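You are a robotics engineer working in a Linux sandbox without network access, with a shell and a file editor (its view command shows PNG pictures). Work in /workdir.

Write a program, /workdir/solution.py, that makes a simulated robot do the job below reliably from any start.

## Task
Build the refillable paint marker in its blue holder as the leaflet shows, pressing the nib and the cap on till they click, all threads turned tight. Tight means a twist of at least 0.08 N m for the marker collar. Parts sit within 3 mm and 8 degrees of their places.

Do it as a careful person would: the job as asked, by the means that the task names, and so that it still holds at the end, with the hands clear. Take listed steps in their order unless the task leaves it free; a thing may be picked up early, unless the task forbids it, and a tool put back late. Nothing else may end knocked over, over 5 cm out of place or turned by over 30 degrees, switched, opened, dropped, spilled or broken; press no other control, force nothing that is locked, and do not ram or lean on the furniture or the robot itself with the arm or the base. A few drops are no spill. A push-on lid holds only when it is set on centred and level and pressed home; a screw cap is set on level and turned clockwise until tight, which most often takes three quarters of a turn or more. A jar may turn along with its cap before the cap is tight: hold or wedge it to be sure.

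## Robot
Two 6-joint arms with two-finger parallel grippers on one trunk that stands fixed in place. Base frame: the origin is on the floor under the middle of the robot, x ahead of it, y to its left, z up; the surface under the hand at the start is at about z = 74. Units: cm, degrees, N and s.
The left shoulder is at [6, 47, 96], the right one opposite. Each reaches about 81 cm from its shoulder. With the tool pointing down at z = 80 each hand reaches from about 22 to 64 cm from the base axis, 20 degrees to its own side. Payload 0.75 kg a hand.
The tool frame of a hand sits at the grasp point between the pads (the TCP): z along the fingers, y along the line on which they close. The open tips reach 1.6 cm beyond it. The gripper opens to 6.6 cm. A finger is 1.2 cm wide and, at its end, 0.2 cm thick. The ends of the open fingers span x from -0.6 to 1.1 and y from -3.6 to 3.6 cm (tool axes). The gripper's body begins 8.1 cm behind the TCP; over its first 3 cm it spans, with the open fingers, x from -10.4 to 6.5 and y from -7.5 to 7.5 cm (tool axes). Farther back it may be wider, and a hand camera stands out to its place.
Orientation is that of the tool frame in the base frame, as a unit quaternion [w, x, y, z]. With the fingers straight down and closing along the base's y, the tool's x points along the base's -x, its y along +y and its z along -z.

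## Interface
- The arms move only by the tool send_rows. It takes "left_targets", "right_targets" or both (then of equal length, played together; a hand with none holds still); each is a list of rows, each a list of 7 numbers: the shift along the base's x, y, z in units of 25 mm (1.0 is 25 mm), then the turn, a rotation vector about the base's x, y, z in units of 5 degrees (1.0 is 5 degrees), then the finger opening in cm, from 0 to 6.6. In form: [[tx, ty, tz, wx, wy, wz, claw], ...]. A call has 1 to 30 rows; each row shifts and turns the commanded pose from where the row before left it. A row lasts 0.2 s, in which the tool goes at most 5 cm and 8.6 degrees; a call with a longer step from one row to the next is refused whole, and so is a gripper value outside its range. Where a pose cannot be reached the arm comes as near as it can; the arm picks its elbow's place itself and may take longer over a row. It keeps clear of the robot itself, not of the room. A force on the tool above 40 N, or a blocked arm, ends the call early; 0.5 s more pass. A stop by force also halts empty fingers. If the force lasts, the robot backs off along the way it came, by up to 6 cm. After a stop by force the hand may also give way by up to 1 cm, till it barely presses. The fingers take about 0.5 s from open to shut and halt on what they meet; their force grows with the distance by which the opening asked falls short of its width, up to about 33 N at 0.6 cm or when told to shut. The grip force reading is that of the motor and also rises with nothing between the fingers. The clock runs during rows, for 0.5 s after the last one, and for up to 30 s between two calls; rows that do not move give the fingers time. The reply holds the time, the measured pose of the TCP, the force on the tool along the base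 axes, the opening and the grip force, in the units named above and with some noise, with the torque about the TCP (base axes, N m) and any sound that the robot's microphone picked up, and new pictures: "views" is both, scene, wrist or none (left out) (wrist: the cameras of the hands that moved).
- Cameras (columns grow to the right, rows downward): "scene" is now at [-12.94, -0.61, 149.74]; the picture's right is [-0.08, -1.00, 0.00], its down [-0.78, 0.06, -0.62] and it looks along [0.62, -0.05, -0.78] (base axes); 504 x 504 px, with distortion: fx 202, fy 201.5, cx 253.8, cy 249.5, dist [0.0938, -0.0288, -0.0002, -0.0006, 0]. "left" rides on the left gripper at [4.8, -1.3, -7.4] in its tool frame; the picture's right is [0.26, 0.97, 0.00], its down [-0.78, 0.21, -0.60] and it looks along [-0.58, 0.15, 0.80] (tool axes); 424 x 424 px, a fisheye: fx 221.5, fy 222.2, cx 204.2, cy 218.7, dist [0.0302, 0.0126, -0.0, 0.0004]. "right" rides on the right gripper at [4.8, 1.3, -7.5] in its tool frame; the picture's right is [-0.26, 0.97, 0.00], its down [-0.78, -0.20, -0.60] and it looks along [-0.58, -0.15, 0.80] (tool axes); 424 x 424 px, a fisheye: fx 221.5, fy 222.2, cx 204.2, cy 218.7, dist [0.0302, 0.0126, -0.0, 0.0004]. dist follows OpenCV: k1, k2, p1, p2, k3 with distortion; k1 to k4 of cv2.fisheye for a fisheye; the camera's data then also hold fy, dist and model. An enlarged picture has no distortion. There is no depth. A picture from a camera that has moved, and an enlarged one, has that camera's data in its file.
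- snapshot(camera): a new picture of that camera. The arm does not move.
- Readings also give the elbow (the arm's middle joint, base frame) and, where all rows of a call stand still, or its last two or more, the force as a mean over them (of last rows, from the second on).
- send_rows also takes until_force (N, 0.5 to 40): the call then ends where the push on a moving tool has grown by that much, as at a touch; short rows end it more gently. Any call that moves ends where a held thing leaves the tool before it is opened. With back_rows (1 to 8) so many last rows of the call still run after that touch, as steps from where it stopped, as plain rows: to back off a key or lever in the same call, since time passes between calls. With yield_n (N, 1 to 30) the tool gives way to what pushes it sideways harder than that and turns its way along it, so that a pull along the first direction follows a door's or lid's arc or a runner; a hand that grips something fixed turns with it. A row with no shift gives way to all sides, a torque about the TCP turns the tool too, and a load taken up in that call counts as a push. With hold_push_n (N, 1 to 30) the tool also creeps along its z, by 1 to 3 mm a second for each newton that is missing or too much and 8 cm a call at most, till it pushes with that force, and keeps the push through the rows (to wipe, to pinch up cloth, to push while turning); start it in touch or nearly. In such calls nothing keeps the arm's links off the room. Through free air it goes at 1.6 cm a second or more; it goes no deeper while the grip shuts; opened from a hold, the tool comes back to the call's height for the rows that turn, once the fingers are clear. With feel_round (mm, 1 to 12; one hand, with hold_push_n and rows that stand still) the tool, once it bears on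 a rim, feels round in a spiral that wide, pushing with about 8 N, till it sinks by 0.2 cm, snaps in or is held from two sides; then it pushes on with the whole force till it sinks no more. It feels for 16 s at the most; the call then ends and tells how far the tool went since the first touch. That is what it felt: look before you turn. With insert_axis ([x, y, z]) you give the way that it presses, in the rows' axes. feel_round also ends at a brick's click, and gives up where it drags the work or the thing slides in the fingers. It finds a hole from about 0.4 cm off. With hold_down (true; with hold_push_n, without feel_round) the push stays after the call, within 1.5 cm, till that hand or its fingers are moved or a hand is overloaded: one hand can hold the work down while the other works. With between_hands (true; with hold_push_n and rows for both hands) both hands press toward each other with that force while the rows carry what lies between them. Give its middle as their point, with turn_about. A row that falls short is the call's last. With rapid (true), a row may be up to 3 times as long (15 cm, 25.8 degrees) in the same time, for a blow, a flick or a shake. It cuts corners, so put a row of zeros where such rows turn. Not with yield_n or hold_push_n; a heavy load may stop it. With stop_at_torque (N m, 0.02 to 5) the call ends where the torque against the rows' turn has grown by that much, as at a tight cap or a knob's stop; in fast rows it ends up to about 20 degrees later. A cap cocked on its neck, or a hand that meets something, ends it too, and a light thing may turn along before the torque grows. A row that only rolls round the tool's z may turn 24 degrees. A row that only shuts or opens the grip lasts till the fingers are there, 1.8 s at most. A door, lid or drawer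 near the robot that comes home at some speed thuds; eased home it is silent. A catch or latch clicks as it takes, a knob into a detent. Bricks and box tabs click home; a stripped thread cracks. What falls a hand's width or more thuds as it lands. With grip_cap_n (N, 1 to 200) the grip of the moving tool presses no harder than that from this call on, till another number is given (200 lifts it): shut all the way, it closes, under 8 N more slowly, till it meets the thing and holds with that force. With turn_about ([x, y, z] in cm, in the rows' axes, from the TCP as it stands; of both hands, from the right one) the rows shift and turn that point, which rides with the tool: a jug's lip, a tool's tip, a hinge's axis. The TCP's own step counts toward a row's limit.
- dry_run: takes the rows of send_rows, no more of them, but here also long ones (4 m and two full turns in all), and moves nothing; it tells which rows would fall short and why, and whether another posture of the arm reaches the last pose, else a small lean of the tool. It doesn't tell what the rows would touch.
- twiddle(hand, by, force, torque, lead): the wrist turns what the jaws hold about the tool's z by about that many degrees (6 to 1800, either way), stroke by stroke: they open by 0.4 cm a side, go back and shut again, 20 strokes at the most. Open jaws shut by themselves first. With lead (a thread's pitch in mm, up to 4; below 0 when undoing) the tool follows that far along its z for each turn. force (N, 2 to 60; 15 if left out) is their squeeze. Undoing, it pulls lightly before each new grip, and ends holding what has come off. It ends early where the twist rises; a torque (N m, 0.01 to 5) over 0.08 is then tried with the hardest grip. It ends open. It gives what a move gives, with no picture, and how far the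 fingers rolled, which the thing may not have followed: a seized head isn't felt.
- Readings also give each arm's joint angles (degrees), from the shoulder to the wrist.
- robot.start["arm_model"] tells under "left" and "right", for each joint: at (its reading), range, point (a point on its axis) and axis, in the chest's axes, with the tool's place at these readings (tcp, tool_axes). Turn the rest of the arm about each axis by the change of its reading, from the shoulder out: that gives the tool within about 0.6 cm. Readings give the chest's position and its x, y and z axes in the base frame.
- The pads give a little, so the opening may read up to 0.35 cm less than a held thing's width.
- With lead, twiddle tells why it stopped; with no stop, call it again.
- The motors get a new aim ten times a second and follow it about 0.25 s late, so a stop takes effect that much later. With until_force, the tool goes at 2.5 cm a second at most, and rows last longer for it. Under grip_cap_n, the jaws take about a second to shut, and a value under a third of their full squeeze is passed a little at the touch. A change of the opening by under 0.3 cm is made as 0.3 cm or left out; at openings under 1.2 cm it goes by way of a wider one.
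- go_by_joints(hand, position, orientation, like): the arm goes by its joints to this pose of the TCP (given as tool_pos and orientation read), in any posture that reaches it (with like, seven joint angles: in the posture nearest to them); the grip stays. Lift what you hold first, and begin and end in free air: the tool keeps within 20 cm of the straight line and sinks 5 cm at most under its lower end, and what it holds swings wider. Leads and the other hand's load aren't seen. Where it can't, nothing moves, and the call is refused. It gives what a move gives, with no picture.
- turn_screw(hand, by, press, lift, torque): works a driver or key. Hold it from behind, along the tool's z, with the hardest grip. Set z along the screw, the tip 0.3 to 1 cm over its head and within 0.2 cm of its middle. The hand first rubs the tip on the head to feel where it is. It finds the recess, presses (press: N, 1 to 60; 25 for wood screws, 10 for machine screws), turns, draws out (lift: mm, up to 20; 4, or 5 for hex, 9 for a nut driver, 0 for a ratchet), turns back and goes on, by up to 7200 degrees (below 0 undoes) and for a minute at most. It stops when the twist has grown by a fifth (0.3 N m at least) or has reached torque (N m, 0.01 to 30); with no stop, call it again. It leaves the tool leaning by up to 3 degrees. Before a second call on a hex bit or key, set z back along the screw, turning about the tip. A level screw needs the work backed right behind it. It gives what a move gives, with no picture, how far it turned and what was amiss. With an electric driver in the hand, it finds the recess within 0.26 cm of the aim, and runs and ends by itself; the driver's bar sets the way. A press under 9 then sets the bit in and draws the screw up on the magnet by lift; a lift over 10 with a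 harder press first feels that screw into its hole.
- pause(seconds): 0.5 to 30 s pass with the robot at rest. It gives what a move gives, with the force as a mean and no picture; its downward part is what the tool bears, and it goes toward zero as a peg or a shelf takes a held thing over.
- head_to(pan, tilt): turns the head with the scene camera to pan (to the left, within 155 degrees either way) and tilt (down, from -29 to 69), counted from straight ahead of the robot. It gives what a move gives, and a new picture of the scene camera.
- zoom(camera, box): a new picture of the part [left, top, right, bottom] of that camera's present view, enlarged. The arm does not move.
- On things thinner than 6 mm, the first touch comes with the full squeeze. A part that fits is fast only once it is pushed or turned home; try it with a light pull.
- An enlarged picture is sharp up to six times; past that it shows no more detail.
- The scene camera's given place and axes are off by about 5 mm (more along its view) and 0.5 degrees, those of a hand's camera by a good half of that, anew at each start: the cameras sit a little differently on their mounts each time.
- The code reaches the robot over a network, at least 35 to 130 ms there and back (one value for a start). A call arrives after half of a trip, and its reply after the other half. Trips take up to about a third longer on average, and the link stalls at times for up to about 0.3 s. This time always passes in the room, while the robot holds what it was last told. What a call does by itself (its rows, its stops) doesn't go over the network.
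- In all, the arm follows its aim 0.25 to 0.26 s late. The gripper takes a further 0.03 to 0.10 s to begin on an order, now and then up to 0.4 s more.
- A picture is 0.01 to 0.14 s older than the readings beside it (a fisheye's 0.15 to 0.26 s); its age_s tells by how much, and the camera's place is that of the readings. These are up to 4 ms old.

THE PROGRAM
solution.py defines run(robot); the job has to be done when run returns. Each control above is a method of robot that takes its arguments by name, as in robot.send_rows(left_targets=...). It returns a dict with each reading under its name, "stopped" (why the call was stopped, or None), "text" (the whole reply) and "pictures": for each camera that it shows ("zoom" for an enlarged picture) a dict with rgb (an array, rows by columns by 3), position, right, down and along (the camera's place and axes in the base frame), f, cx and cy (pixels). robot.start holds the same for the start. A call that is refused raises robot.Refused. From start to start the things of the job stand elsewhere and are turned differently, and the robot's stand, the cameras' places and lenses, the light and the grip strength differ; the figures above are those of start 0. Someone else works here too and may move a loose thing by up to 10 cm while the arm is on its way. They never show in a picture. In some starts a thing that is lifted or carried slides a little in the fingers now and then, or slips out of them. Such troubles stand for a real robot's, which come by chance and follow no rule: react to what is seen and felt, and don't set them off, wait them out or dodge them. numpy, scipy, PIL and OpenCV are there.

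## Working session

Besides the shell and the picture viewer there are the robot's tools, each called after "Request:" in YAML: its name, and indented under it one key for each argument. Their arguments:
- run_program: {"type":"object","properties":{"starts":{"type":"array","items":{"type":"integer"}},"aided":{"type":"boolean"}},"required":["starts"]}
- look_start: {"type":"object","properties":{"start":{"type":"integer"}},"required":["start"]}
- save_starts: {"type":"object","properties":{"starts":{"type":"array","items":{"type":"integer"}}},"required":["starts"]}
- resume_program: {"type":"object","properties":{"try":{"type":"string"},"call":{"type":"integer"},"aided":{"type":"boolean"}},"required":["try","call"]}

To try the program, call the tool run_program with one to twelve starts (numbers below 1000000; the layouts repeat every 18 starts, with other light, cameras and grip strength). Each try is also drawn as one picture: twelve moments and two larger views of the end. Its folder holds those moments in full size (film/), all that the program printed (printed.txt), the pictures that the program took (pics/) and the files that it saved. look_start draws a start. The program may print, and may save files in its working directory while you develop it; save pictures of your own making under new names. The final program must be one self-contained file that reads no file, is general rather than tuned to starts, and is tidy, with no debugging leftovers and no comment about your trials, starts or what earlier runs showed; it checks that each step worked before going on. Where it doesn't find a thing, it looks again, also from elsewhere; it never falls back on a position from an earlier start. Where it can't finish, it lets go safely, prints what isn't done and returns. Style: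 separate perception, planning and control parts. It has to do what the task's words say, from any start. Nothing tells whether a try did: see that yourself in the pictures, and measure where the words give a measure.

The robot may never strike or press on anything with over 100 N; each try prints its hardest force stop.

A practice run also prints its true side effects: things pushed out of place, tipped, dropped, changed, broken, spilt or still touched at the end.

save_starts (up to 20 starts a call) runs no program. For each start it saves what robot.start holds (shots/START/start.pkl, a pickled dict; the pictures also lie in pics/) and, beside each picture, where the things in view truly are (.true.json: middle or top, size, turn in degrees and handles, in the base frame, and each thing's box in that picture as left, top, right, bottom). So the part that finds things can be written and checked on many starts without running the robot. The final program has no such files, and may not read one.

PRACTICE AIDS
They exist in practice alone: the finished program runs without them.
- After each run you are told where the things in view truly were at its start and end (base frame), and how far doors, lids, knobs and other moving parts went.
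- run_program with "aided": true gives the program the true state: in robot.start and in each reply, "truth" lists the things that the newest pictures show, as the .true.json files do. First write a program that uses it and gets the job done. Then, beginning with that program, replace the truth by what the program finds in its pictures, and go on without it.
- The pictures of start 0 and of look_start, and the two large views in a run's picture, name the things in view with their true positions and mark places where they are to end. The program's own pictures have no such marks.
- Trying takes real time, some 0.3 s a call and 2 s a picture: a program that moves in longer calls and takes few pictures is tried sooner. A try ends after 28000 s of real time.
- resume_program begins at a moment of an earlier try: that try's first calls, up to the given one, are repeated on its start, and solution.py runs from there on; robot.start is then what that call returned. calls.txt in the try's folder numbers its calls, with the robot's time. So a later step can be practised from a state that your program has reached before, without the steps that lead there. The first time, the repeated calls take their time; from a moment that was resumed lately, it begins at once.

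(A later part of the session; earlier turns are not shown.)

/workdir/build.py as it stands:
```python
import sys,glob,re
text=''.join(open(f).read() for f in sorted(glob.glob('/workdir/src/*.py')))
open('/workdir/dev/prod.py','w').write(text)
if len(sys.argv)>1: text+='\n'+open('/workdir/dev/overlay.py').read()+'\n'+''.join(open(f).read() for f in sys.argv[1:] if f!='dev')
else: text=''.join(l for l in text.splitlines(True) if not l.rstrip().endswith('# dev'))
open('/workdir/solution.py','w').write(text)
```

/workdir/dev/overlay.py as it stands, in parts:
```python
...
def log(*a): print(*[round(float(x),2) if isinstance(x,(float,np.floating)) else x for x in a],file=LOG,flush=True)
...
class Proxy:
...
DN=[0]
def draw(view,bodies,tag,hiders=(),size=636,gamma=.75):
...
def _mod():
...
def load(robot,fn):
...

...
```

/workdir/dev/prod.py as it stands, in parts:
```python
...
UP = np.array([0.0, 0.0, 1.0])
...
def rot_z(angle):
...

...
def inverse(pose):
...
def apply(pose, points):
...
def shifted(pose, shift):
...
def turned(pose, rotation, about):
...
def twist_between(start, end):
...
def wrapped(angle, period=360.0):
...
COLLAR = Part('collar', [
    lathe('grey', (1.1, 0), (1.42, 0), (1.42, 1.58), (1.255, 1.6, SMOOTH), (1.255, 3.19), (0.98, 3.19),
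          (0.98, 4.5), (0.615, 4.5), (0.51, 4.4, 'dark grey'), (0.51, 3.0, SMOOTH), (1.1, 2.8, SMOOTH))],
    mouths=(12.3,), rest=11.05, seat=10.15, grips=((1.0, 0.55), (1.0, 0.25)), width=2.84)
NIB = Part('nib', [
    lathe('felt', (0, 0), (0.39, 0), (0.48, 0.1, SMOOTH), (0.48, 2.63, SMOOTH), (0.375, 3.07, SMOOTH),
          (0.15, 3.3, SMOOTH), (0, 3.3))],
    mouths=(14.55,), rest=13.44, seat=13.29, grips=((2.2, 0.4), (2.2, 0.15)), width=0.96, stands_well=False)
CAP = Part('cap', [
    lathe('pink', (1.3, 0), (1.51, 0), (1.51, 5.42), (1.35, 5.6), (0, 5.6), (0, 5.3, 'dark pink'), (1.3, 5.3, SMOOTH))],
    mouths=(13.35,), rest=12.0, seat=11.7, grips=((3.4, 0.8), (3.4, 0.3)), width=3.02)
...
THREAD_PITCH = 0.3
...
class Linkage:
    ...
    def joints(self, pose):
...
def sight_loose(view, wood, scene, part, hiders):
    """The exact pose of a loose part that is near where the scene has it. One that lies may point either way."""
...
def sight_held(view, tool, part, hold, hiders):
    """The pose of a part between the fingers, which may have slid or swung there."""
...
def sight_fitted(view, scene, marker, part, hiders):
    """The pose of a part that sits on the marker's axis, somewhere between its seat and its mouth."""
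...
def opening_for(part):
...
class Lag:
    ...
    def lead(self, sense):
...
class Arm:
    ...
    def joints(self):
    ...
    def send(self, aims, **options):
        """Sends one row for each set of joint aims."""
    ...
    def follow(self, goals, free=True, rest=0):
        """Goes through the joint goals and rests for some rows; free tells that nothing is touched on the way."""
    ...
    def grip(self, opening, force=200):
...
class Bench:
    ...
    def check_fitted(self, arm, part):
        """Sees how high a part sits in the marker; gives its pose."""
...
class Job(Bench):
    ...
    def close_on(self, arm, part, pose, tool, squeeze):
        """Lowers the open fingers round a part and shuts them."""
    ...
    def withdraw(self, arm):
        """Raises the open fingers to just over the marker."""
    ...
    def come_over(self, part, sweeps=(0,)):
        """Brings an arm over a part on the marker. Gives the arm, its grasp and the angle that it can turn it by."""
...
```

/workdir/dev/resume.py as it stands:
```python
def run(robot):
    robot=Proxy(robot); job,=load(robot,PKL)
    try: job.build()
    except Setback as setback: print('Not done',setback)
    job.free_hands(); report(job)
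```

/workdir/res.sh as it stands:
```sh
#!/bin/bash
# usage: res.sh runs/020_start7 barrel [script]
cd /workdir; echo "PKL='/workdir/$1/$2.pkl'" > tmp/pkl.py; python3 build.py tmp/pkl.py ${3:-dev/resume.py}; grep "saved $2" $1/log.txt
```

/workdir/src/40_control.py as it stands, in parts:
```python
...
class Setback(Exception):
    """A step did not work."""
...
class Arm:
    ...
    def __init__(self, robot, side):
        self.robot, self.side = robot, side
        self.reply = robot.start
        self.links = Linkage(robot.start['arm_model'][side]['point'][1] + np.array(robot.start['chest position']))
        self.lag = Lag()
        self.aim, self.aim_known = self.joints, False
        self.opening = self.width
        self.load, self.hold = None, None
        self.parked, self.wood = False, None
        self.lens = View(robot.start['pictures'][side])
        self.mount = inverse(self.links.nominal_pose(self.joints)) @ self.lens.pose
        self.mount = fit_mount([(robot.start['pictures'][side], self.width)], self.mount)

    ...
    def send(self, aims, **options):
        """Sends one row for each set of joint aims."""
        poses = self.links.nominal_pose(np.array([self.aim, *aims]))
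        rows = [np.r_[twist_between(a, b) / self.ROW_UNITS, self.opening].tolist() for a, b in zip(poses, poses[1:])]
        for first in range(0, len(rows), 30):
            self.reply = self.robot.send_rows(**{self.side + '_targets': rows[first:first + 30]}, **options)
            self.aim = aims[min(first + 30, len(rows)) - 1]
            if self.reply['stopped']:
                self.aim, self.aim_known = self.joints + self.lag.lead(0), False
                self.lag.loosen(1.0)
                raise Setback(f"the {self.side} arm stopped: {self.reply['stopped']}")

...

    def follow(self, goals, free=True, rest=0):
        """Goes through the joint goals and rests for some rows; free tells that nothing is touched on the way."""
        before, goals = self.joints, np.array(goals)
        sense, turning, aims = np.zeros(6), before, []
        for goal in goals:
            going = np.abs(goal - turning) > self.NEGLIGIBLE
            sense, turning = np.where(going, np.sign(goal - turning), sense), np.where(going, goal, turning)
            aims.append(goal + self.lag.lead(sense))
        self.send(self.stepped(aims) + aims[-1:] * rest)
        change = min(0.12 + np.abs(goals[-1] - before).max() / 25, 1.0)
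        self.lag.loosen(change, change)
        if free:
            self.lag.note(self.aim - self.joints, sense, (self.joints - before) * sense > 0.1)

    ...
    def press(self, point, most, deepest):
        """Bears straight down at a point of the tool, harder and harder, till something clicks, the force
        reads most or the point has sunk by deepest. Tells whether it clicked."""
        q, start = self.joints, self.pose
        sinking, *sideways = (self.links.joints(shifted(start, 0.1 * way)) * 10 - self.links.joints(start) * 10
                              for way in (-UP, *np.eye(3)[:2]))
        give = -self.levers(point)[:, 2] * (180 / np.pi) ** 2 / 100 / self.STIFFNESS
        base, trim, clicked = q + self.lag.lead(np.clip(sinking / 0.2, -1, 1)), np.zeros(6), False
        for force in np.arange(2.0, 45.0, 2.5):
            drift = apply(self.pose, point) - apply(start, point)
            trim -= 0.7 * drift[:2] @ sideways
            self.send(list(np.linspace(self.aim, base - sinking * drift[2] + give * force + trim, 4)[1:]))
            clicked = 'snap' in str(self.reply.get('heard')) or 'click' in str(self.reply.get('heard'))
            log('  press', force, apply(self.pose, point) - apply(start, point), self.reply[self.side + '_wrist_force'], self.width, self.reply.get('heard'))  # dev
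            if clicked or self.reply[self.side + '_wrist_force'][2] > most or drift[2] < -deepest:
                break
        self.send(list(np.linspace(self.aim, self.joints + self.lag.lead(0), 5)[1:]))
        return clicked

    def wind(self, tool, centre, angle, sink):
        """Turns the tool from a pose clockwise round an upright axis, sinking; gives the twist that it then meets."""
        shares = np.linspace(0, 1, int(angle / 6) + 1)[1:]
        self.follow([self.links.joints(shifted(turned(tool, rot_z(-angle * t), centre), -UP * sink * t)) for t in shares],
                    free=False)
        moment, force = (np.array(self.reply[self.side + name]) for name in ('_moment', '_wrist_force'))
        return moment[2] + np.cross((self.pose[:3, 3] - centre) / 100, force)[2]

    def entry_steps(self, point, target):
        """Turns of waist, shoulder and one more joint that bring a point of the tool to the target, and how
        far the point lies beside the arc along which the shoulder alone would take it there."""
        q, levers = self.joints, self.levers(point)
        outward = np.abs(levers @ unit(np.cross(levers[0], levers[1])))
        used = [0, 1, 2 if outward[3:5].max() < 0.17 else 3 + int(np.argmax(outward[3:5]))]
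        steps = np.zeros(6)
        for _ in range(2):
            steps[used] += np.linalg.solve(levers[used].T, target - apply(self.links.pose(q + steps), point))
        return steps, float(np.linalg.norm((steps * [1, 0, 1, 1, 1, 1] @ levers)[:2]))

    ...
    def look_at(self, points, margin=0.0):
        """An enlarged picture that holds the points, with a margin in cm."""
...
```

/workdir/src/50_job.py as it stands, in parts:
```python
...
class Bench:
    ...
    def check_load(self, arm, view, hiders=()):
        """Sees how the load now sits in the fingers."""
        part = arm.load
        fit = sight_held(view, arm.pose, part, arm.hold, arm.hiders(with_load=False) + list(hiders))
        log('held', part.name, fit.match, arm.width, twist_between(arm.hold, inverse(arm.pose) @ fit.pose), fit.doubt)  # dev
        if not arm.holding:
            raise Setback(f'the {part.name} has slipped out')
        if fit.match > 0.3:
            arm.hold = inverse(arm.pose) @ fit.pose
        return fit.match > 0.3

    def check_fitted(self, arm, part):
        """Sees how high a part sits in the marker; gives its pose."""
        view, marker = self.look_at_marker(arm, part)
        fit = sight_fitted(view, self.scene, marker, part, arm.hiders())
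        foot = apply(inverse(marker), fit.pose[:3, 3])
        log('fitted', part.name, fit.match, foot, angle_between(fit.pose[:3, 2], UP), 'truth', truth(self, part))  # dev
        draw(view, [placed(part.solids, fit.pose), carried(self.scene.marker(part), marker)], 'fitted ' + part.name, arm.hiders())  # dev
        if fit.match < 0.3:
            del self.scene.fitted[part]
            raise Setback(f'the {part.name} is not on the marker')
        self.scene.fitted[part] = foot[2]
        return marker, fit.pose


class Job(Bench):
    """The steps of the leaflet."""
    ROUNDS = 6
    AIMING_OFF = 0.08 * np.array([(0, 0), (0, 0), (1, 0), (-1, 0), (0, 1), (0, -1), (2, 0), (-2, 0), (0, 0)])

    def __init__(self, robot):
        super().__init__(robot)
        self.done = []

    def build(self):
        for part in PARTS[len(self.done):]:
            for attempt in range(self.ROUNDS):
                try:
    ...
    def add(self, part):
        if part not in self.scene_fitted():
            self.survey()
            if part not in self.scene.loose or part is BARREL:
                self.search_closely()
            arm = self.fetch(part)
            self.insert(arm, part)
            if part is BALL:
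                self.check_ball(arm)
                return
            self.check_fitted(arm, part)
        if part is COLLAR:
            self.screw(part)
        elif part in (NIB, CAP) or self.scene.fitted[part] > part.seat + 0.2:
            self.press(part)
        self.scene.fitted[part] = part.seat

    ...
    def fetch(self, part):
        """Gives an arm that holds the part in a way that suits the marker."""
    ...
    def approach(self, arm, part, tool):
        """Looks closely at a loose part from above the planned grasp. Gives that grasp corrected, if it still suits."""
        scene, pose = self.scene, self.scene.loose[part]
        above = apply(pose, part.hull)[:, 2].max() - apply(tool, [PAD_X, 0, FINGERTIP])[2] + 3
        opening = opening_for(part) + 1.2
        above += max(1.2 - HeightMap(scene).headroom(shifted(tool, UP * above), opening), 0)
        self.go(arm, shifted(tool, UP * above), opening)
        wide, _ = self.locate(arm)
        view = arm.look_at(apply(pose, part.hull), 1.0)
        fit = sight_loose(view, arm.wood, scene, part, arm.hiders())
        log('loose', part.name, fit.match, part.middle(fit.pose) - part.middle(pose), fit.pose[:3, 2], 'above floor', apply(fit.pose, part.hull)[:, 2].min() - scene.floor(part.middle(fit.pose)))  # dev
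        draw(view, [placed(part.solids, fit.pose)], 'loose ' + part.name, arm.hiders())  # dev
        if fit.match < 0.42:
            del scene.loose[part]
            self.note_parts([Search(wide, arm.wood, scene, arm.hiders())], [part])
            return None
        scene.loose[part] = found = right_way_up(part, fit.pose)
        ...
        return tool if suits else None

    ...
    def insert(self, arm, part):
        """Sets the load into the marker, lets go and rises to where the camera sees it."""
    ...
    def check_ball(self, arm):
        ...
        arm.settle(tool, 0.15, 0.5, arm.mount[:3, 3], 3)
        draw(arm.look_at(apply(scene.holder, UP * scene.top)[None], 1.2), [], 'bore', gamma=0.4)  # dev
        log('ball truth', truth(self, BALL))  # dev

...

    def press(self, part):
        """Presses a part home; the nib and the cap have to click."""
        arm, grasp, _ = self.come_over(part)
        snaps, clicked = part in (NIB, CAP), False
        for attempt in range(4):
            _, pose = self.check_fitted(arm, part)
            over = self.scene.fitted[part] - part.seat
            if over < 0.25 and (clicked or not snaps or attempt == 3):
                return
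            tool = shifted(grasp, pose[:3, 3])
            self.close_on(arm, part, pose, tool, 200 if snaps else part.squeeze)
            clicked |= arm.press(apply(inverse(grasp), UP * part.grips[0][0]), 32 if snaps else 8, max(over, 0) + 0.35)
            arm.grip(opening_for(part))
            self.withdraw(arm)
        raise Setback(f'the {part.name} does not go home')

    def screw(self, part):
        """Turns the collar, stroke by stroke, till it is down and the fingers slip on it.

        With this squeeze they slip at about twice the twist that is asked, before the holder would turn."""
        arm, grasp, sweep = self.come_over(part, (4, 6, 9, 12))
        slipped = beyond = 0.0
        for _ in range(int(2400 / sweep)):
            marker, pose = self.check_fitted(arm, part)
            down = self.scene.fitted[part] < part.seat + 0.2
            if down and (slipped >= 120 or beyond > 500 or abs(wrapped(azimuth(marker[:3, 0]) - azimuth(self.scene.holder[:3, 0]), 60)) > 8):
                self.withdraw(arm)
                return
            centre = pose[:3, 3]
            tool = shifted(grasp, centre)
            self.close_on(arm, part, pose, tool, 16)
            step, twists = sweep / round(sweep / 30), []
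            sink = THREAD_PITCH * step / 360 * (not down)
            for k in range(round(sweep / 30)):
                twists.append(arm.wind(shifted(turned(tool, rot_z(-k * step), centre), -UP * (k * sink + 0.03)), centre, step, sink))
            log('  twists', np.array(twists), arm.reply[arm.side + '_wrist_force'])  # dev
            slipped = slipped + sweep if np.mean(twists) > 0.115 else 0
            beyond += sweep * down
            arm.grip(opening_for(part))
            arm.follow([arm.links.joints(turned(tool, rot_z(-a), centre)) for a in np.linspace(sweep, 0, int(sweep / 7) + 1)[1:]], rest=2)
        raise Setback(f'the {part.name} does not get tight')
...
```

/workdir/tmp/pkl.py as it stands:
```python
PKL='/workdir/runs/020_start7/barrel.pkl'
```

View /workdir/runs/021_start7/film.png

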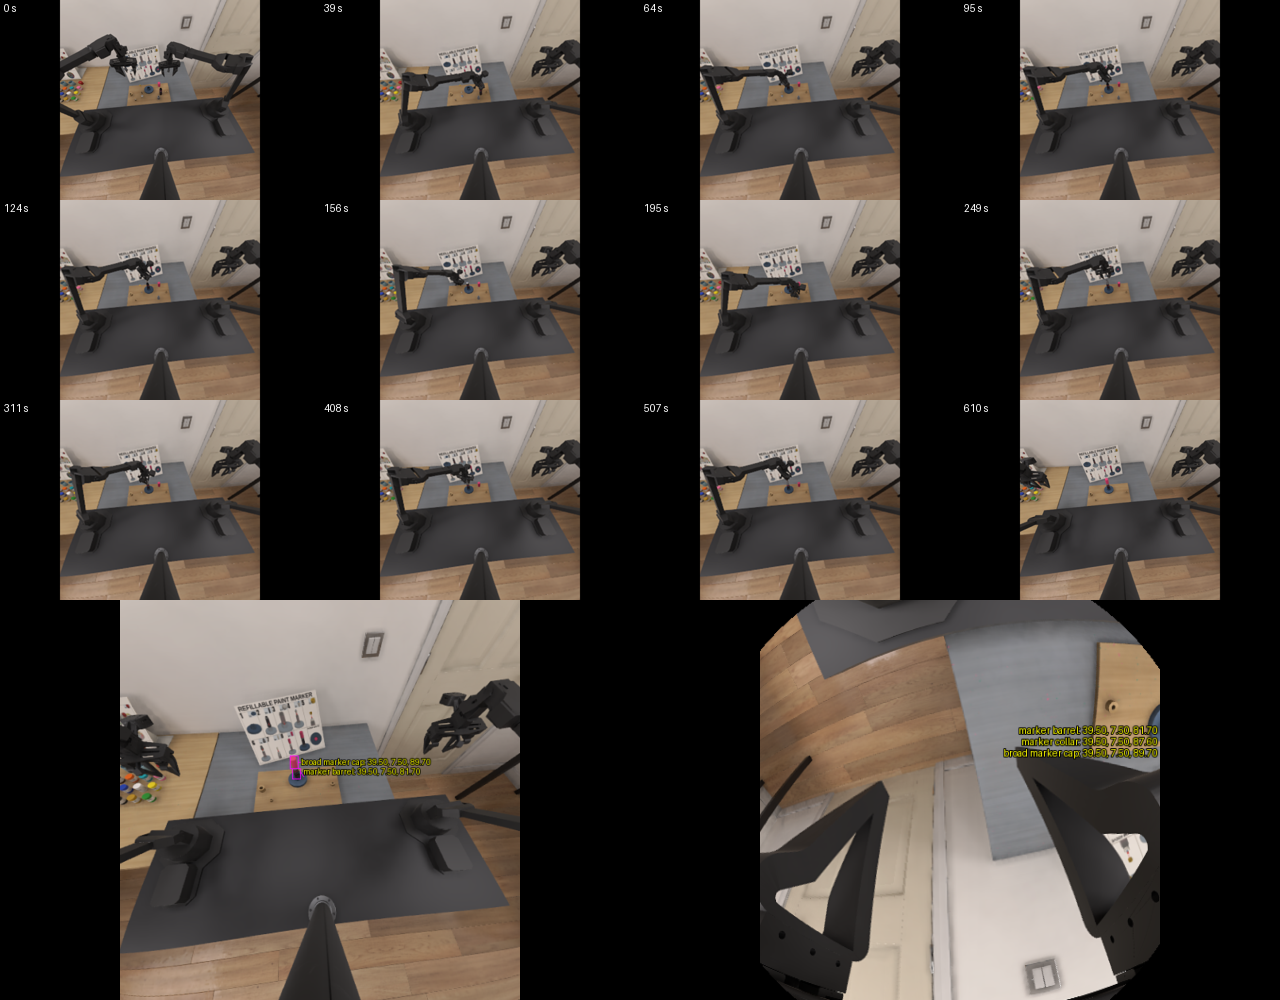

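```bash
cd /workdir
cat > dev/e5.py <<'E'
def run(robot):
    robot=Proxy(robot); job,=load(robot,PKL); part=COLLAR
    arm,grasp,sweep=job.come_over(part,(12,))
    def stroke(force,stop,a0,a1):
        marker,pose=job.check_fitted(arm,part); centre=pose[:3,3]; tool=turned(shifted(grasp,centre),rot_z(-a0),centre)
        job.close_on(arm,part,pose,tool,force); q0=arm.joints; p0=arm.pose
        ang=np.linspace(0,a1-a0,int(abs(a1-a0)/6)+1)[1:]
        goals=[arm.links.joints(shifted(turned(tool,rot_z(-a),centre),-UP*(0.03+0*a))) for a in ang]
        sense=np.sign(goals[-1]-q0); st=None
        try: arm.send([g+arm.lag.lead(np.sign(g-h)) for g,h in zip(goals,[q0]+goals)],**({'stop_at_torque':stop} if stop else {}))
        except Setback as e: st=str(e)
        log('STROKE',force,stop,'turned',twist_between(p0,arm.pose),arm.reply['left_moment'],arm.reply['left_wrist_force'],st)
        arm.grip(opening_for(part))
        if st:
            log(' lag before',arm.aim-arm.joints); q=arm.joints; arm.send([arm.aim]); log(' drift',arm.joints-q)
        return tool,centre
    def goto(a):
        centre=job.scene.holder[:3,3]+UP*job.scene.fitted[part]
        arm.follow([arm.links.joints(turned(shifted(grasp,centre),rot_z(-a),centre))],rest=2)
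    for f,s in ((16,.1),(16,.14),(16,.18),(16,.24)):
        stroke(f,s,0,100); goto(0)
    goto(120)
    for k in range(3): stroke(200,None,120,0); goto(120)
    goto(0)
    for f,s in ((16,.05),(16,.08),(16,.08),(16,.08),(16,.08),(16,.12),(16,.16),(16,None),(22,None),(200,None)):
        stroke(f,s,0,120); goto(0)
    job.check_fitted(arm,part); job.withdraw(arm)
E
./res.sh runs/021_start7 collar dev/e5.py
```

```text
saved collar 304
```

Request:
resume_program:
  try: "runs/021_start7"
  call: 304
  aided: true

```text
start 7: the program ran to its end; ended at 738 s after 151 calls; force stops 0; side effects: none; picture: runs/022_start7/film.png
truly, at the start (base frame, cm): marker barrel middle [32.6, -5.2, 80.1], turned -84.0 degrees; mixing ball middle [27.5, 21.5, 76.8], turned 90.0 degrees; marker valve middle [30.6, 14.4, 77.2], turned 96.0 degrees; foam ring middle [46.6, 17.5, 75.6], turned -2.0 degrees; marker collar middle [27.2, -2.4, 77.4], turned -33.0 degrees; felt nib middle [35.4, 15.1, 76.8], turned 17.0 degrees; broad marker cap middle [44.0, -4.4, 78.0], turned 9.0 degrees; marker holder middle [39.5, 7.5, 77.1], turned -90.0 degrees; marker parts board middle [34.5, 7.5, 75.8], turned -90.0 degrees; marker leaflet middle [67.8, 12.0, 87.3], turned -75.0 degrees
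truly, at the end (base frame, cm): marker barrel middle [39.5, 7.5, 81.7], turned -96.0 degrees; foam ring middle [39.6, 7.5, 87.9], turned -39.0 degrees; marker collar middle [39.5, 7.5, 87.6], turned 20.0 degrees; felt nib middle [35.4, 15.1, 76.8], turned 17.0 degrees; broad marker cap middle [44.0, -4.4, 78.0], turned 9.0 degrees; marker holder middle [39.5, 7.5, 77.1], turned -92.0 degrees; marker parts board middle [34.5, 7.5, 75.8], turned -90.0 degrees; marker leaflet middle [67.8, 12.0, 87.3], turned -75.0 degrees
```

```bash
cd /workdir/runs/022_start7 && grep -E "STROKE|fitted|drift|#" log.txt | cut -c1-260; cd ../021_start7;  python3 ../../mont.py /tmp/m.jpg 4 400 d004* d008* d013* d014* d018* d039* d040* d047*
```

```text
fitted collar 0.74 [-0.02 -0.   10.25] 0.46 truth ([39.5, 7.5, 87.6], 21.0, 0)
  # 313 send_rows stopped in row 3 (left hand): the torque grew by the amount asked; the commanded pose is now the measured one |  {'stopped in row 3 (left hand)': 'the torque grew by the amount asked; the commanded pose is now the measured one'}
STROKE 16 0.1 turned [-0.06  0.11  0.25 -0.22  0.08 -3.59] [-0.16, -0.09, 0.02] [-4.4, 5.6, 0.3] the left arm stopped: stopped in row 3 (left hand): the torque grew by the amount asked; the commanded pose is now the measured one
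 drift [0. 0. 0. 0. 0. 0.]
fitted collar 0.72 [-0.04 -0.   10.22] 0.2 truth ([39.5, 7.6, 87.6], 25.0, 0)
  # 322 send_rows stopped in row 3 (left hand): the torque grew by the amount asked; the commanded pose is now the measured one |  {'stopped in row 3 (left hand)': 'the torque grew by the amount asked; the commanded pose is now the measured one'}
STROKE 16 0.14 turned [-0.   -0.03  0.02 -0.3   0.05 -6.36] [-0.15, -0.07, 0.02] [-3.2, 4.3, -1.6] the left arm stopped: stopped in row 3 (left hand): the torque grew by the amount asked; the commanded pose is now the measured one
 drift [0. 0. 0. 0. 0. 0.]
fitted collar 0.72 [-0.03  0.   10.21] 0.32 truth ([39.5, 7.6, 87.6], 24.0, 0)
STROKE 16 0.18 turned [ -0.22  -0.46   0.05   0.84  -2.07 -98.48] [-0.1, -0.02, 0.23] [-5.3, 4.1, -1.1] None
fitted collar 0.72 [-0.02  0.   10.19] 0.3 truth ([39.5, 7.5, 87.6], 20.0, 0)
STROKE 16 0.24 turned [ -0.2   -0.37   0.08   0.54  -1.95 -98.15] [-0.12, -0.09, 0.26] [-4.7, 3.3, 0.4] None
fitted collar 0.73 [-0.   -0.   10.14] 0.16 truth ([39.5, 7.5, 87.6], 20.0, 0)
STROKE 200 None turned [  0.32   0.28   0.02   1.28   0.19 120.53] [-0.05, -0.05, -0.09] [-5.1, 7.0, 3.7] None
fitted collar 0.74 [ 0.01  0.01 10.29] 0.33 truth ([39.5, 7.5, 87.7], 143.0, 0)
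STROKE 200 None turned [  0.28   0.08   0.07   1.64  -0.21 121.01] [-0.33, -0.17, -0.02] [-3.7, 4.6, 1.1] None
fitted collar 0.74 [ 0.01  0.02 10.4 ] 0.29 truth ([39.5, 7.5, 87.8], -97.0, 0)
STROKE 200 None turned [  0.43  -0.07   0.09   1.36  -0.64 120.8 ] [-0.35, -0.19, -0.06] [-3.3, 4.7, 0.8] None
fitted collar 0.72 [-0.03  0.   10.51] 0.3 truth ([39.5, 7.5, 87.9], 24.0, 0)
STROKE 16 0.05 turned [  -0.25   -0.4     0.04    0.4    -1.86 -119.87] [0.0, 0.05, 0.05] [-6.6, 5.2, 0.6] None
fitted collar 0.7 [-0.02  0.01 10.38] 0.39 truth ([39.6, 7.5, 87.8], -95.0, 0)
STROKE 16 0.08 turned [  -0.46   -0.29   -0.09    1.25   -2.4  -119.6 ] [0.09, 0.13, 0.06] [-6.9, 5.8, 1.2] None
fitted collar 0.75 [-0.02  0.01 10.29] 0.27 truth ([39.5, 7.5, 87.7], 146.0, 0)
  # 388 send_rows stopped in row 20 (left hand): the torque grew by the amount asked; the commanded pose is now the measured one |  {'stopped in row 20 (left hand)': 'the torque grew by the amount asked; the commanded pose is now the measured one'}
STROKE 16 0.08 turned [  -0.43   -0.32   -0.      0.91   -2.21 -110.42] [0.09, 0.1, -0.02] [-0.2, -0.7, -0.1] the left arm stopped: stopped in row 20 (left hand): the torque grew by the amount asked; the commanded pose is now the measured one
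 drift [0. 0. 0. 0. 0. 0.]
fitted collar 0.77 [-0.02 -0.   10.2 ] 0.36 truth ([39.5, 7.5, 87.6], 36.0, 0)
  # 398 send_rows stopped in row 3 (left hand): the torque grew by the amount asked; the commanded pose is now the measured one |  {'stopped in row 3 (left hand)': 'the torque grew by the amount asked; the commanded pose is now the measured one'}
STROKE 16 0.08 turned [ 0.02  0.07 -0.01 -0.53  0.14 -6.5 ] [-0.2, -0.09, 0.0] [-3.5, 3.8, -0.3] the left arm stopped: stopped in row 3 (left hand): the torque grew by the amount asked; the commanded pose is now the measured one
 drift [0. 0. 0. 0. 0. 0.]
fitted collar 0.74 [-0.04 -0.01 10.24] 0.26 truth ([39.5, 7.6, 87.6], 32.0, 0)
  # 408 send_rows stopped in row 3 (left hand): the torque grew by the amount asked; the commanded pose is now the measured one |  {'stopped in row 3 (left hand)': 'the torque grew by the amount asked; the commanded pose is now the measured one'}
STROKE 16 0.08 turned [-0.01  0.05  0.1  -0.59 -0.2  -6.85] [-0.2, -0.06, -0.03] [-3.8, 4.0, -1.7] the left arm stopped: stopped in row 3 (left hand): the torque grew by the amount asked; the commanded pose is now the measured one
 drift [0. 0. 0. 0. 0. 0.]
fitted collar 0.73 [-0.02 -0.01 10.2 ] 0.32 truth ([39.5, 7.5, 87.6], 26.0, 0)
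  # 416 send_rows stopped in row 3 (left hand): the torque grew by the amount asked; the commanded pose is now the measured one |  {'stopped in row 3 (left hand)': 'the torque grew by the amount asked; the commanded pose is now the measured one'}
STROKE 16 0.12 turned [-0.07  0.06  0.03 -0.5   0.37 -6.95] [-0.19, -0.06, 0.0] [-3.4, 4.9, -0.4] the left arm stopped: stopped in row 3 (left hand): the torque grew by the amount asked; the commanded pose is now the measured one
 drift [-0.01  0.02 -0.03 -0.    0.01 -0.01]
fitted collar 0.72 [-0.02 -0.   10.19] 0.4 truth ([39.5, 7.5, 87.6], 25.0, 0)
  # 425 send_rows stopped in row 9 (left hand): the torque grew by the amount asked; the commanded pose is now the measured one |  {'stopped in row 9 (left hand)': 'the torque grew by the amount asked; the commanded pose is now the measured one'}
STROKE 16 0.16 turned [ -0.05   0.07  -0.     0.02   0.29 -38.27] [-0.14, -0.1, 0.0] [-3.0, 4.3, -1.0] the left arm stopped: stopped in row 9 (left hand): the torque grew by the amount asked; the commanded pose is now the measured one
 drift [0. 0. 0. 0. 0. 0.]
fitted collar 0.73 [-0.04 -0.   10.22] 0.3 truth ([39.5, 7.5, 87.6], 26.0, 0)
STROKE 16 None turned [  -0.22   -0.     -0.05    0.9    -0.06 -120.34] [-0.03, -0.14, 0.02] [-3.8, 5.1, -0.5] None
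fitted collar 0.75 [-0.02 -0.   10.19] 0.32 truth ([39.5, 7.5, 87.6], 21.0, 0)
STROKE 22 None turned [  -0.29   -0.2    -0.04    1.03   -0.18 -120.64] [-0.06, -0.08, 0.05] [-5.8, 4.8, 0.1] None
fitted collar 0.73 [-0.02  0.   10.2 ] 0.29 truth ([39.5, 7.5, 87.6], 21.0, 0)
STROKE 200 None turned [  -0.35   -0.41   -0.15    0.67   -0.06 -120.32] [-0.07, -0.12, 0.11] [-5.9, 4.5, 0.5] None
fitted collar 0.72 [-0.02 -0.   10.2 ] 0.36 truth ([39.5, 7.5, 87.6], 20.0, 0)
```

View /tmp/m.jpg

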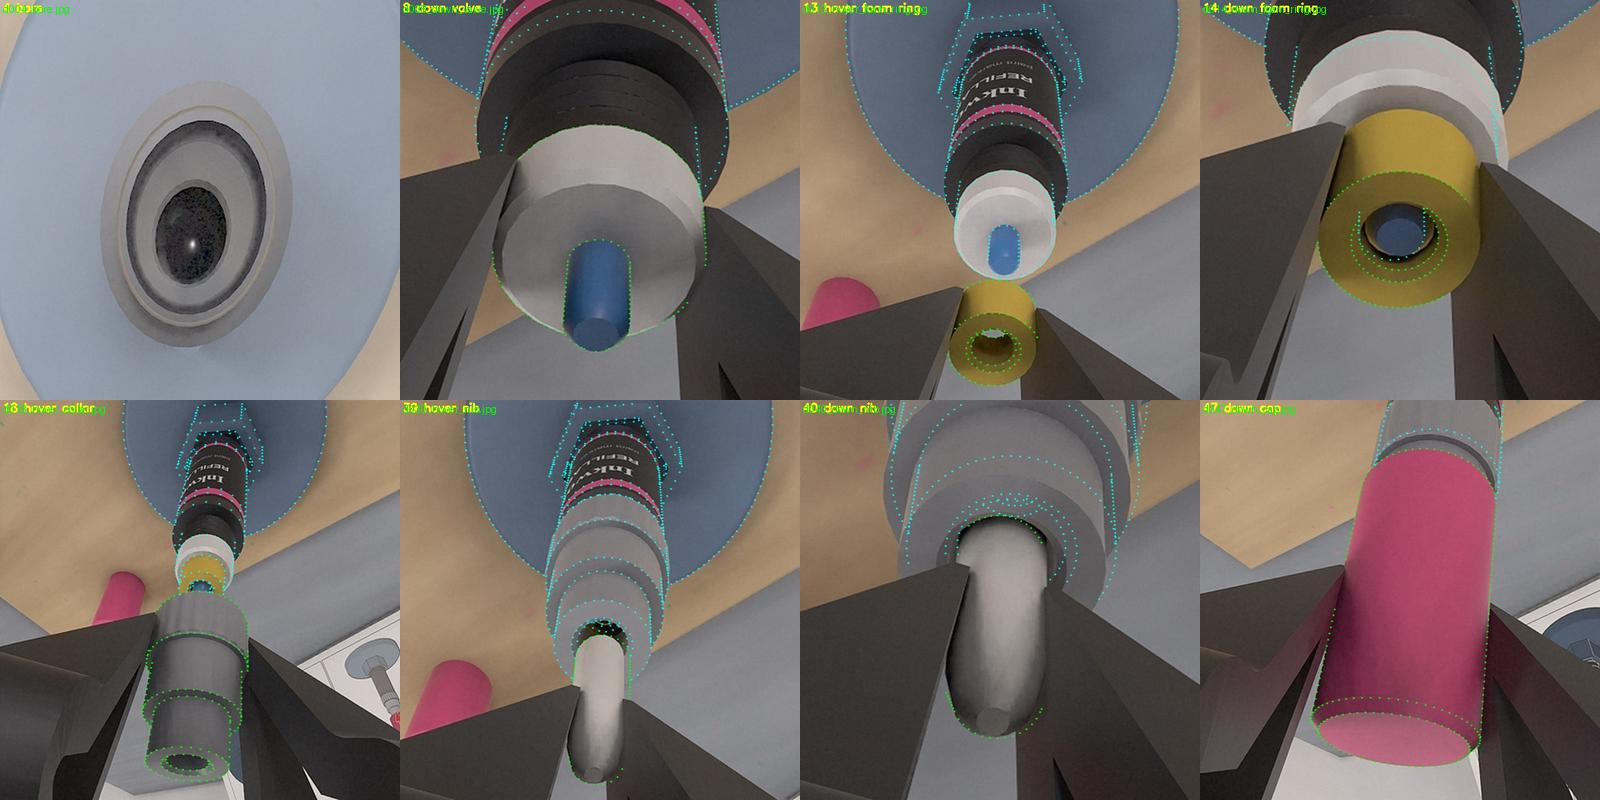

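```bash
cd /workdir
python3 - <<'E'
p='dev/overlay.py'; s=open(p).read()
s+='''
def dump(tag,view,*more):
    _mod(); v=dict(view.__dict__); v.pop('slopes')
    class P(pickle.Pickler):
        def persistent_id(s,o): return o.name if isinstance(o,Part) else None
    with open(f'v{DN[0]+1:03d}_{tag.replace(" ","_")}.pkl','wb') as f: P(f).dump((v,more))
'''
open(p,'w').write(s)
p='src/40_control.py'; s=open(p).read()
s=s.replace("""        self.parked, self.wood = False, None
""","""        self.parked, self.wood, self.clicked = False, None, False
""")
s=s.replace("""            self.aim = aims[min(first + 30, len(rows)) - 1]
""","""            self.aim = aims[min(first + 30, len(rows)) - 1]
            sound = str(self.reply.get('heard'))
            self.clicked = (self.clicked or 'snap' in sound or 'click' in sound) and 'pop' not in sound
""")
s=s.replace("""    def follow(self, goals, free=True, rest=0):""","""    def follow(self, goals, free=True, rest=0, **options):""")
s=s.replace("""aims[-1:] * rest)""","""aims[-1:] * rest, **options)""")
s=s.replace("""        force reads most or the point has sunk by deepest. Tells whether it clicked.\"\"\"""","XX")
s=s.replace("""reads most or the point has sunk by deepest. Tells whether it clicked.""","""reads most or the point has sunk by deepest.""")
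s=s.replace("""        base, trim, clicked = q + self.lag.lead(np.clip(sinking / 0.2, -1, 1)), np.zeros(6), False
""","""        base, trim = q + self.lag.lead(np.clip(sinking / 0.2, -1, 1)), np.zeros(6)
""")
s=s.replace("""            clicked = 'snap' in str(self.reply.get('heard')) or 'click' in str(self.reply.get('heard'))
""","")
s=s.replace("            if clicked or self.reply","            if self.clicked or self.reply")
s=s.replace("""5)[1:]))
        return clicked
""","""5)[1:]))
""")
a=s.index("    def wind("); b=s.index("    def entry_steps")
s=s[:a]+'''    def wind(self, tool, centre, angle, sink, twist):
        """Turns the tool from a pose clockwise round an upright axis, sinking. Tells whether it met that twist."""
        shares = np.linspace(0, 1, int(angle / 6) + 1)[1:]
        goals = [self.links.joints(shifted(turned(tool, rot_z(-angle * t), centre), -UP * sink * t)) for t in shares]
        try:
            self.follow(goals, free=False, stop_at_torque=twist)
        except Setback:
            if 'torque' not in self.reply['stopped']:
                raise
            return True
        return False

'''+s[b:]
open(p,'w').write(s)

p='src/50_job.py'; s=open(p).read()
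s=s.replace("""        part = arm.load
        fit = sight_held(""","""        part = arm.load
        dump('held ' + part.name, view, arm.pose, part, arm.hold, arm.width, list(hiders))  # dev
        fit = sight_held(""")
a=s.index("    def press(self"); b=s.index("def run(robot)")
s=s[:a]+'''    def press(self, part):
        """Presses a part home; the nib and the cap have to click."""
        arm, grasp, _ = self.come_over(part)
        snaps = part in (NIB, CAP)
        for _ in range(5):
            _, pose = self.check_fitted(arm, part)
            over = self.scene.fitted[part] - part.seat
            if over < 0.35 and (not snaps or any(hand.clicked for hand in self.arms.values())):
                return
            self.close_on(arm, part, pose, shifted(grasp, pose[:3, 3]), 200 if snaps else part.squeeze)
            arm.press(apply(inverse(grasp), UP * part.grips[0][0]), 30 if snaps else 8, max(over, 0) + 0.4)
            arm.grip(opening_for(part))
            self.withdraw(arm)
        raise Setback(f'the {part.name} does not go home')

    def screw(self, part):
        """Turns the collar, stroke by stroke, till it is down and has twice withstood more than the twist that is asked.

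        The squeeze is such that the fingers would slip before the loose holder turns along."""
        arm, grasp, sweep = self.come_over(part, (4, 6, 9, 12))
        stops = beyond = 0
        for _ in range(int(2400 / sweep)):
            _, pose = self.check_fitted(arm, part)
            down = self.scene.fitted[part] < part.seat + 0.2
            if stops >= 2:
                self.withdraw(arm)
                if down:
                    return
                break
            centre, tool = pose[:3, 3], shifted(grasp, pose[:3, 3])
            self.close_on(arm, part, pose, tool, 20 if beyond < 400 else 200)
            met = arm.wind(shifted(tool, -UP * 0.03), centre, sweep, THREAD_PITCH * sweep / 360 * (not down), self.TWIST)
            stops, beyond = stops + 1 if met else 0, beyond + sweep * down
            arm.grip(opening_for(part))
            angle = wrapped(-twist_between(tool, arm.pose)[5] - sweep / 2) + sweep / 2
            log('  stroke', met, angle)  # dev
            arm.follow([arm.links.joints(turned(tool, rot_z(-a), centre))
                        for a in np.linspace(angle, 0, int(abs(angle) / 7) + 2)[1:]], rest=2)
        raise Setback(f'the {part.name} does not get tight')


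'''+s[b:]
s=s.replace("""    ROUNDS = 6
""","""    ROUNDS = 6
    TWIST = 0.13
""")
s=s.replace("""            arm = self.fetch(part)
            self.insert(arm, part)
""","""            arm = self.fetch(part)
            for hand in self.arms.values():
                hand.clicked = False
            self.insert(arm, part)
""")
s=s.replace("""        draw(arm.look_at(apply(scene.holder, UP * scene.top)[None], 1.2), [], 'bore', gamma=0.4)  # dev
""","""        view = arm.look_at(apply(scene.holder, UP * scene.top)[None], 1.2)
        dump('bore', view, scene.holder, arm.wood); draw(view, [], 'bore', gamma=0.4)  # dev
""")
s=s.replace("""        fit = sight_loose(view""","""        dump('loose ' + part.name, view, arm.wood, scene, part, arm.pose, arm.width)  # dev
        fit = sight_loose(view""")
s=s.replace("""        fit = sight_fitted(view, self.scene""","""        if part is not COLLAR or part.rest == self.scene.fitted[part]: dump('fitted ' + part.name, view, self.scene, marker, part, arm.pose, arm.width)  # dev
        fit = sight_fitted(view, self.scene""")
open(p,'w').write(s)
E
python3 build.py dev
```

```text
(no output)
```

Request:
run_program:
  starts: [0,2,3]
  aided: true

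```text
start 0: the program ran to its end; ended at 589 s after 380 calls; force stops 0; side effects: none; picture: runs/023_start0/film.png
truly, at the start (base frame, cm): marker barrel middle [32.3, 14.5, 80.1], turned 68.0 degrees; mixing ball middle [32.5, 6.5, 76.8], turned 90.0 degrees; marker valve middle [51.7, 10.0, 77.2], turned 74.0 degrees; foam ring middle [50.9, -19.3, 75.6], turned -134.0 degrees; marker collar middle [30.1, -11.8, 77.4], turned -166.0 degrees; felt nib middle [36.9, -5.5, 76.8], turned 159.0 degrees; broad marker cap middle [44.2, -26.5, 78.0], turned 100.0 degrees; marker holder middle [44.5, -7.5, 77.1], turned -90.0 degrees; marker parts board middle [39.5, -7.5, 75.8], turned -90.0 degrees; marker leaflet middle [67.2, -11.3, 87.3], turned -91.0 degrees
truly, at the end (base frame, cm): marker barrel middle [44.5, -7.5, 81.7], turned 30.0 degrees; marker valve middle [44.5, -7.5, 86.5], turned 37.0 degrees; foam ring middle [44.5, -7.5, 87.9], turned -110.0 degrees; marker collar middle [44.5, -7.5, 87.6], turned 174.0 degrees; felt nib middle [44.5, -7.5, 90.2], turned 167.0 degrees; broad marker cap middle [44.5, -7.5, 89.7], turned 125.0 degrees; small green gouache pot middle [40.0, 65.2, 76.0], turned -81.0 degrees; small lemon gouache pot middle [46.6, 65.2, 76.0], turned -90.0 degrees; small gold gouache pot middle [40.0, 71.8, 76.0], turned -90.0 degrees
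done 7 calls 380 real 1009 setbacks 0 rims 4

start 2: the program ran to its end; ended at 725 s after 424 calls; force stops 0; side effects: none; picture: runs/023_start2/film.png
truly, at the start (base frame, cm): marker barrel middle [38.0, 28.9, 75.5], turned -177.0 degrees; mixing ball middle [32.5, 11.5, 76.8], turned 90.0 degrees; marker valve middle [45.7, 7.8, 77.2], turned 51.0 degrees; foam ring middle [33.6, -0.4, 75.6], turned 148.0 degrees; marker collar middle [55.0, -6.7, 75.3], turned 95.0 degrees; felt nib middle [39.0, -26.5, 75.6], turned -149.0 degrees; broad marker cap middle [55.7, -26.2, 75.5], turned -119.0 degrees; marker holder middle [44.5, -2.5, 77.1], turned -90.0 degrees; marker parts board middle [39.5, -2.5, 75.8], turned -90.0 degrees
truly, at the end (base frame, cm): marker barrel middle [44.5, -2.5, 81.7], turned -91.0 degrees; marker valve middle [44.6, -2.5, 86.5], turned 66.0 degrees; foam ring middle [44.6, -2.5, 87.9], turned -96.0 degrees; marker collar middle [44.5, -2.5, 87.6], turned -27.0 degrees; broad marker cap middle [44.5, -2.5, 89.7], turned -96.0 degrees; small green gouache pot middle [40.0, 70.2, 76.0], turned -81.0 degrees; small lemon gouache pot middle [46.6, 70.2, 76.0], turned -90.0 degrees
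done 7 calls 424 real 1224 setbacks 2 rims 1

start 3: the program ran to its end; ended at 627 s after 408 calls; force stops 0; side effects: none; picture: runs/023_start3/film.png
truly, at the start (base frame, cm): marker barrel middle [49.7, -19.3, 80.1], turned 59.0 degrees; mixing ball middle [37.5, 11.5, 76.8], turned 90.0 degrees; marker valve middle [58.4, 15.5, 76.0], turned -33.0 degrees; foam ring middle [50.0, 9.2, 75.6], turned -73.0 degrees; marker collar middle [36.0, 7.0, 77.4], turned -153.0 degrees; felt nib middle [41.9, -3.1, 76.8], turned -38.0 degrees; broad marker cap middle [51.7, -13.2, 78.0], turned -45.0 degrees; marker parts board middle [44.5, -2.5, 75.8], turned -90.0 degrees; marker holder middle [49.5, -2.5, 77.1], turned -90.0 degrees; marker leaflet middle [71.3, -1.6, 87.3], turned -90.0 degrees
truly, at the end (base frame, cm): marker barrel middle [49.5, -2.5, 81.7], turned 90.0 degrees; marker valve middle [49.5, -2.4, 86.5], turned -81.0 degrees; foam ring middle [49.5, -2.4, 87.9], turned -125.0 degrees; marker collar middle [49.5, -2.5, 87.6], turned -153.0 degrees; felt nib middle [49.5, -2.5, 90.2], turned -19.0 degrees; broad marker cap middle [49.5, -2.5, 89.7], turned -15.0 degrees; small green gouache pot middle [45.0, 70.2, 76.0], turned -81.0 degrees
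done 7 calls 408 real 1101 setbacks 0 rims 2
```

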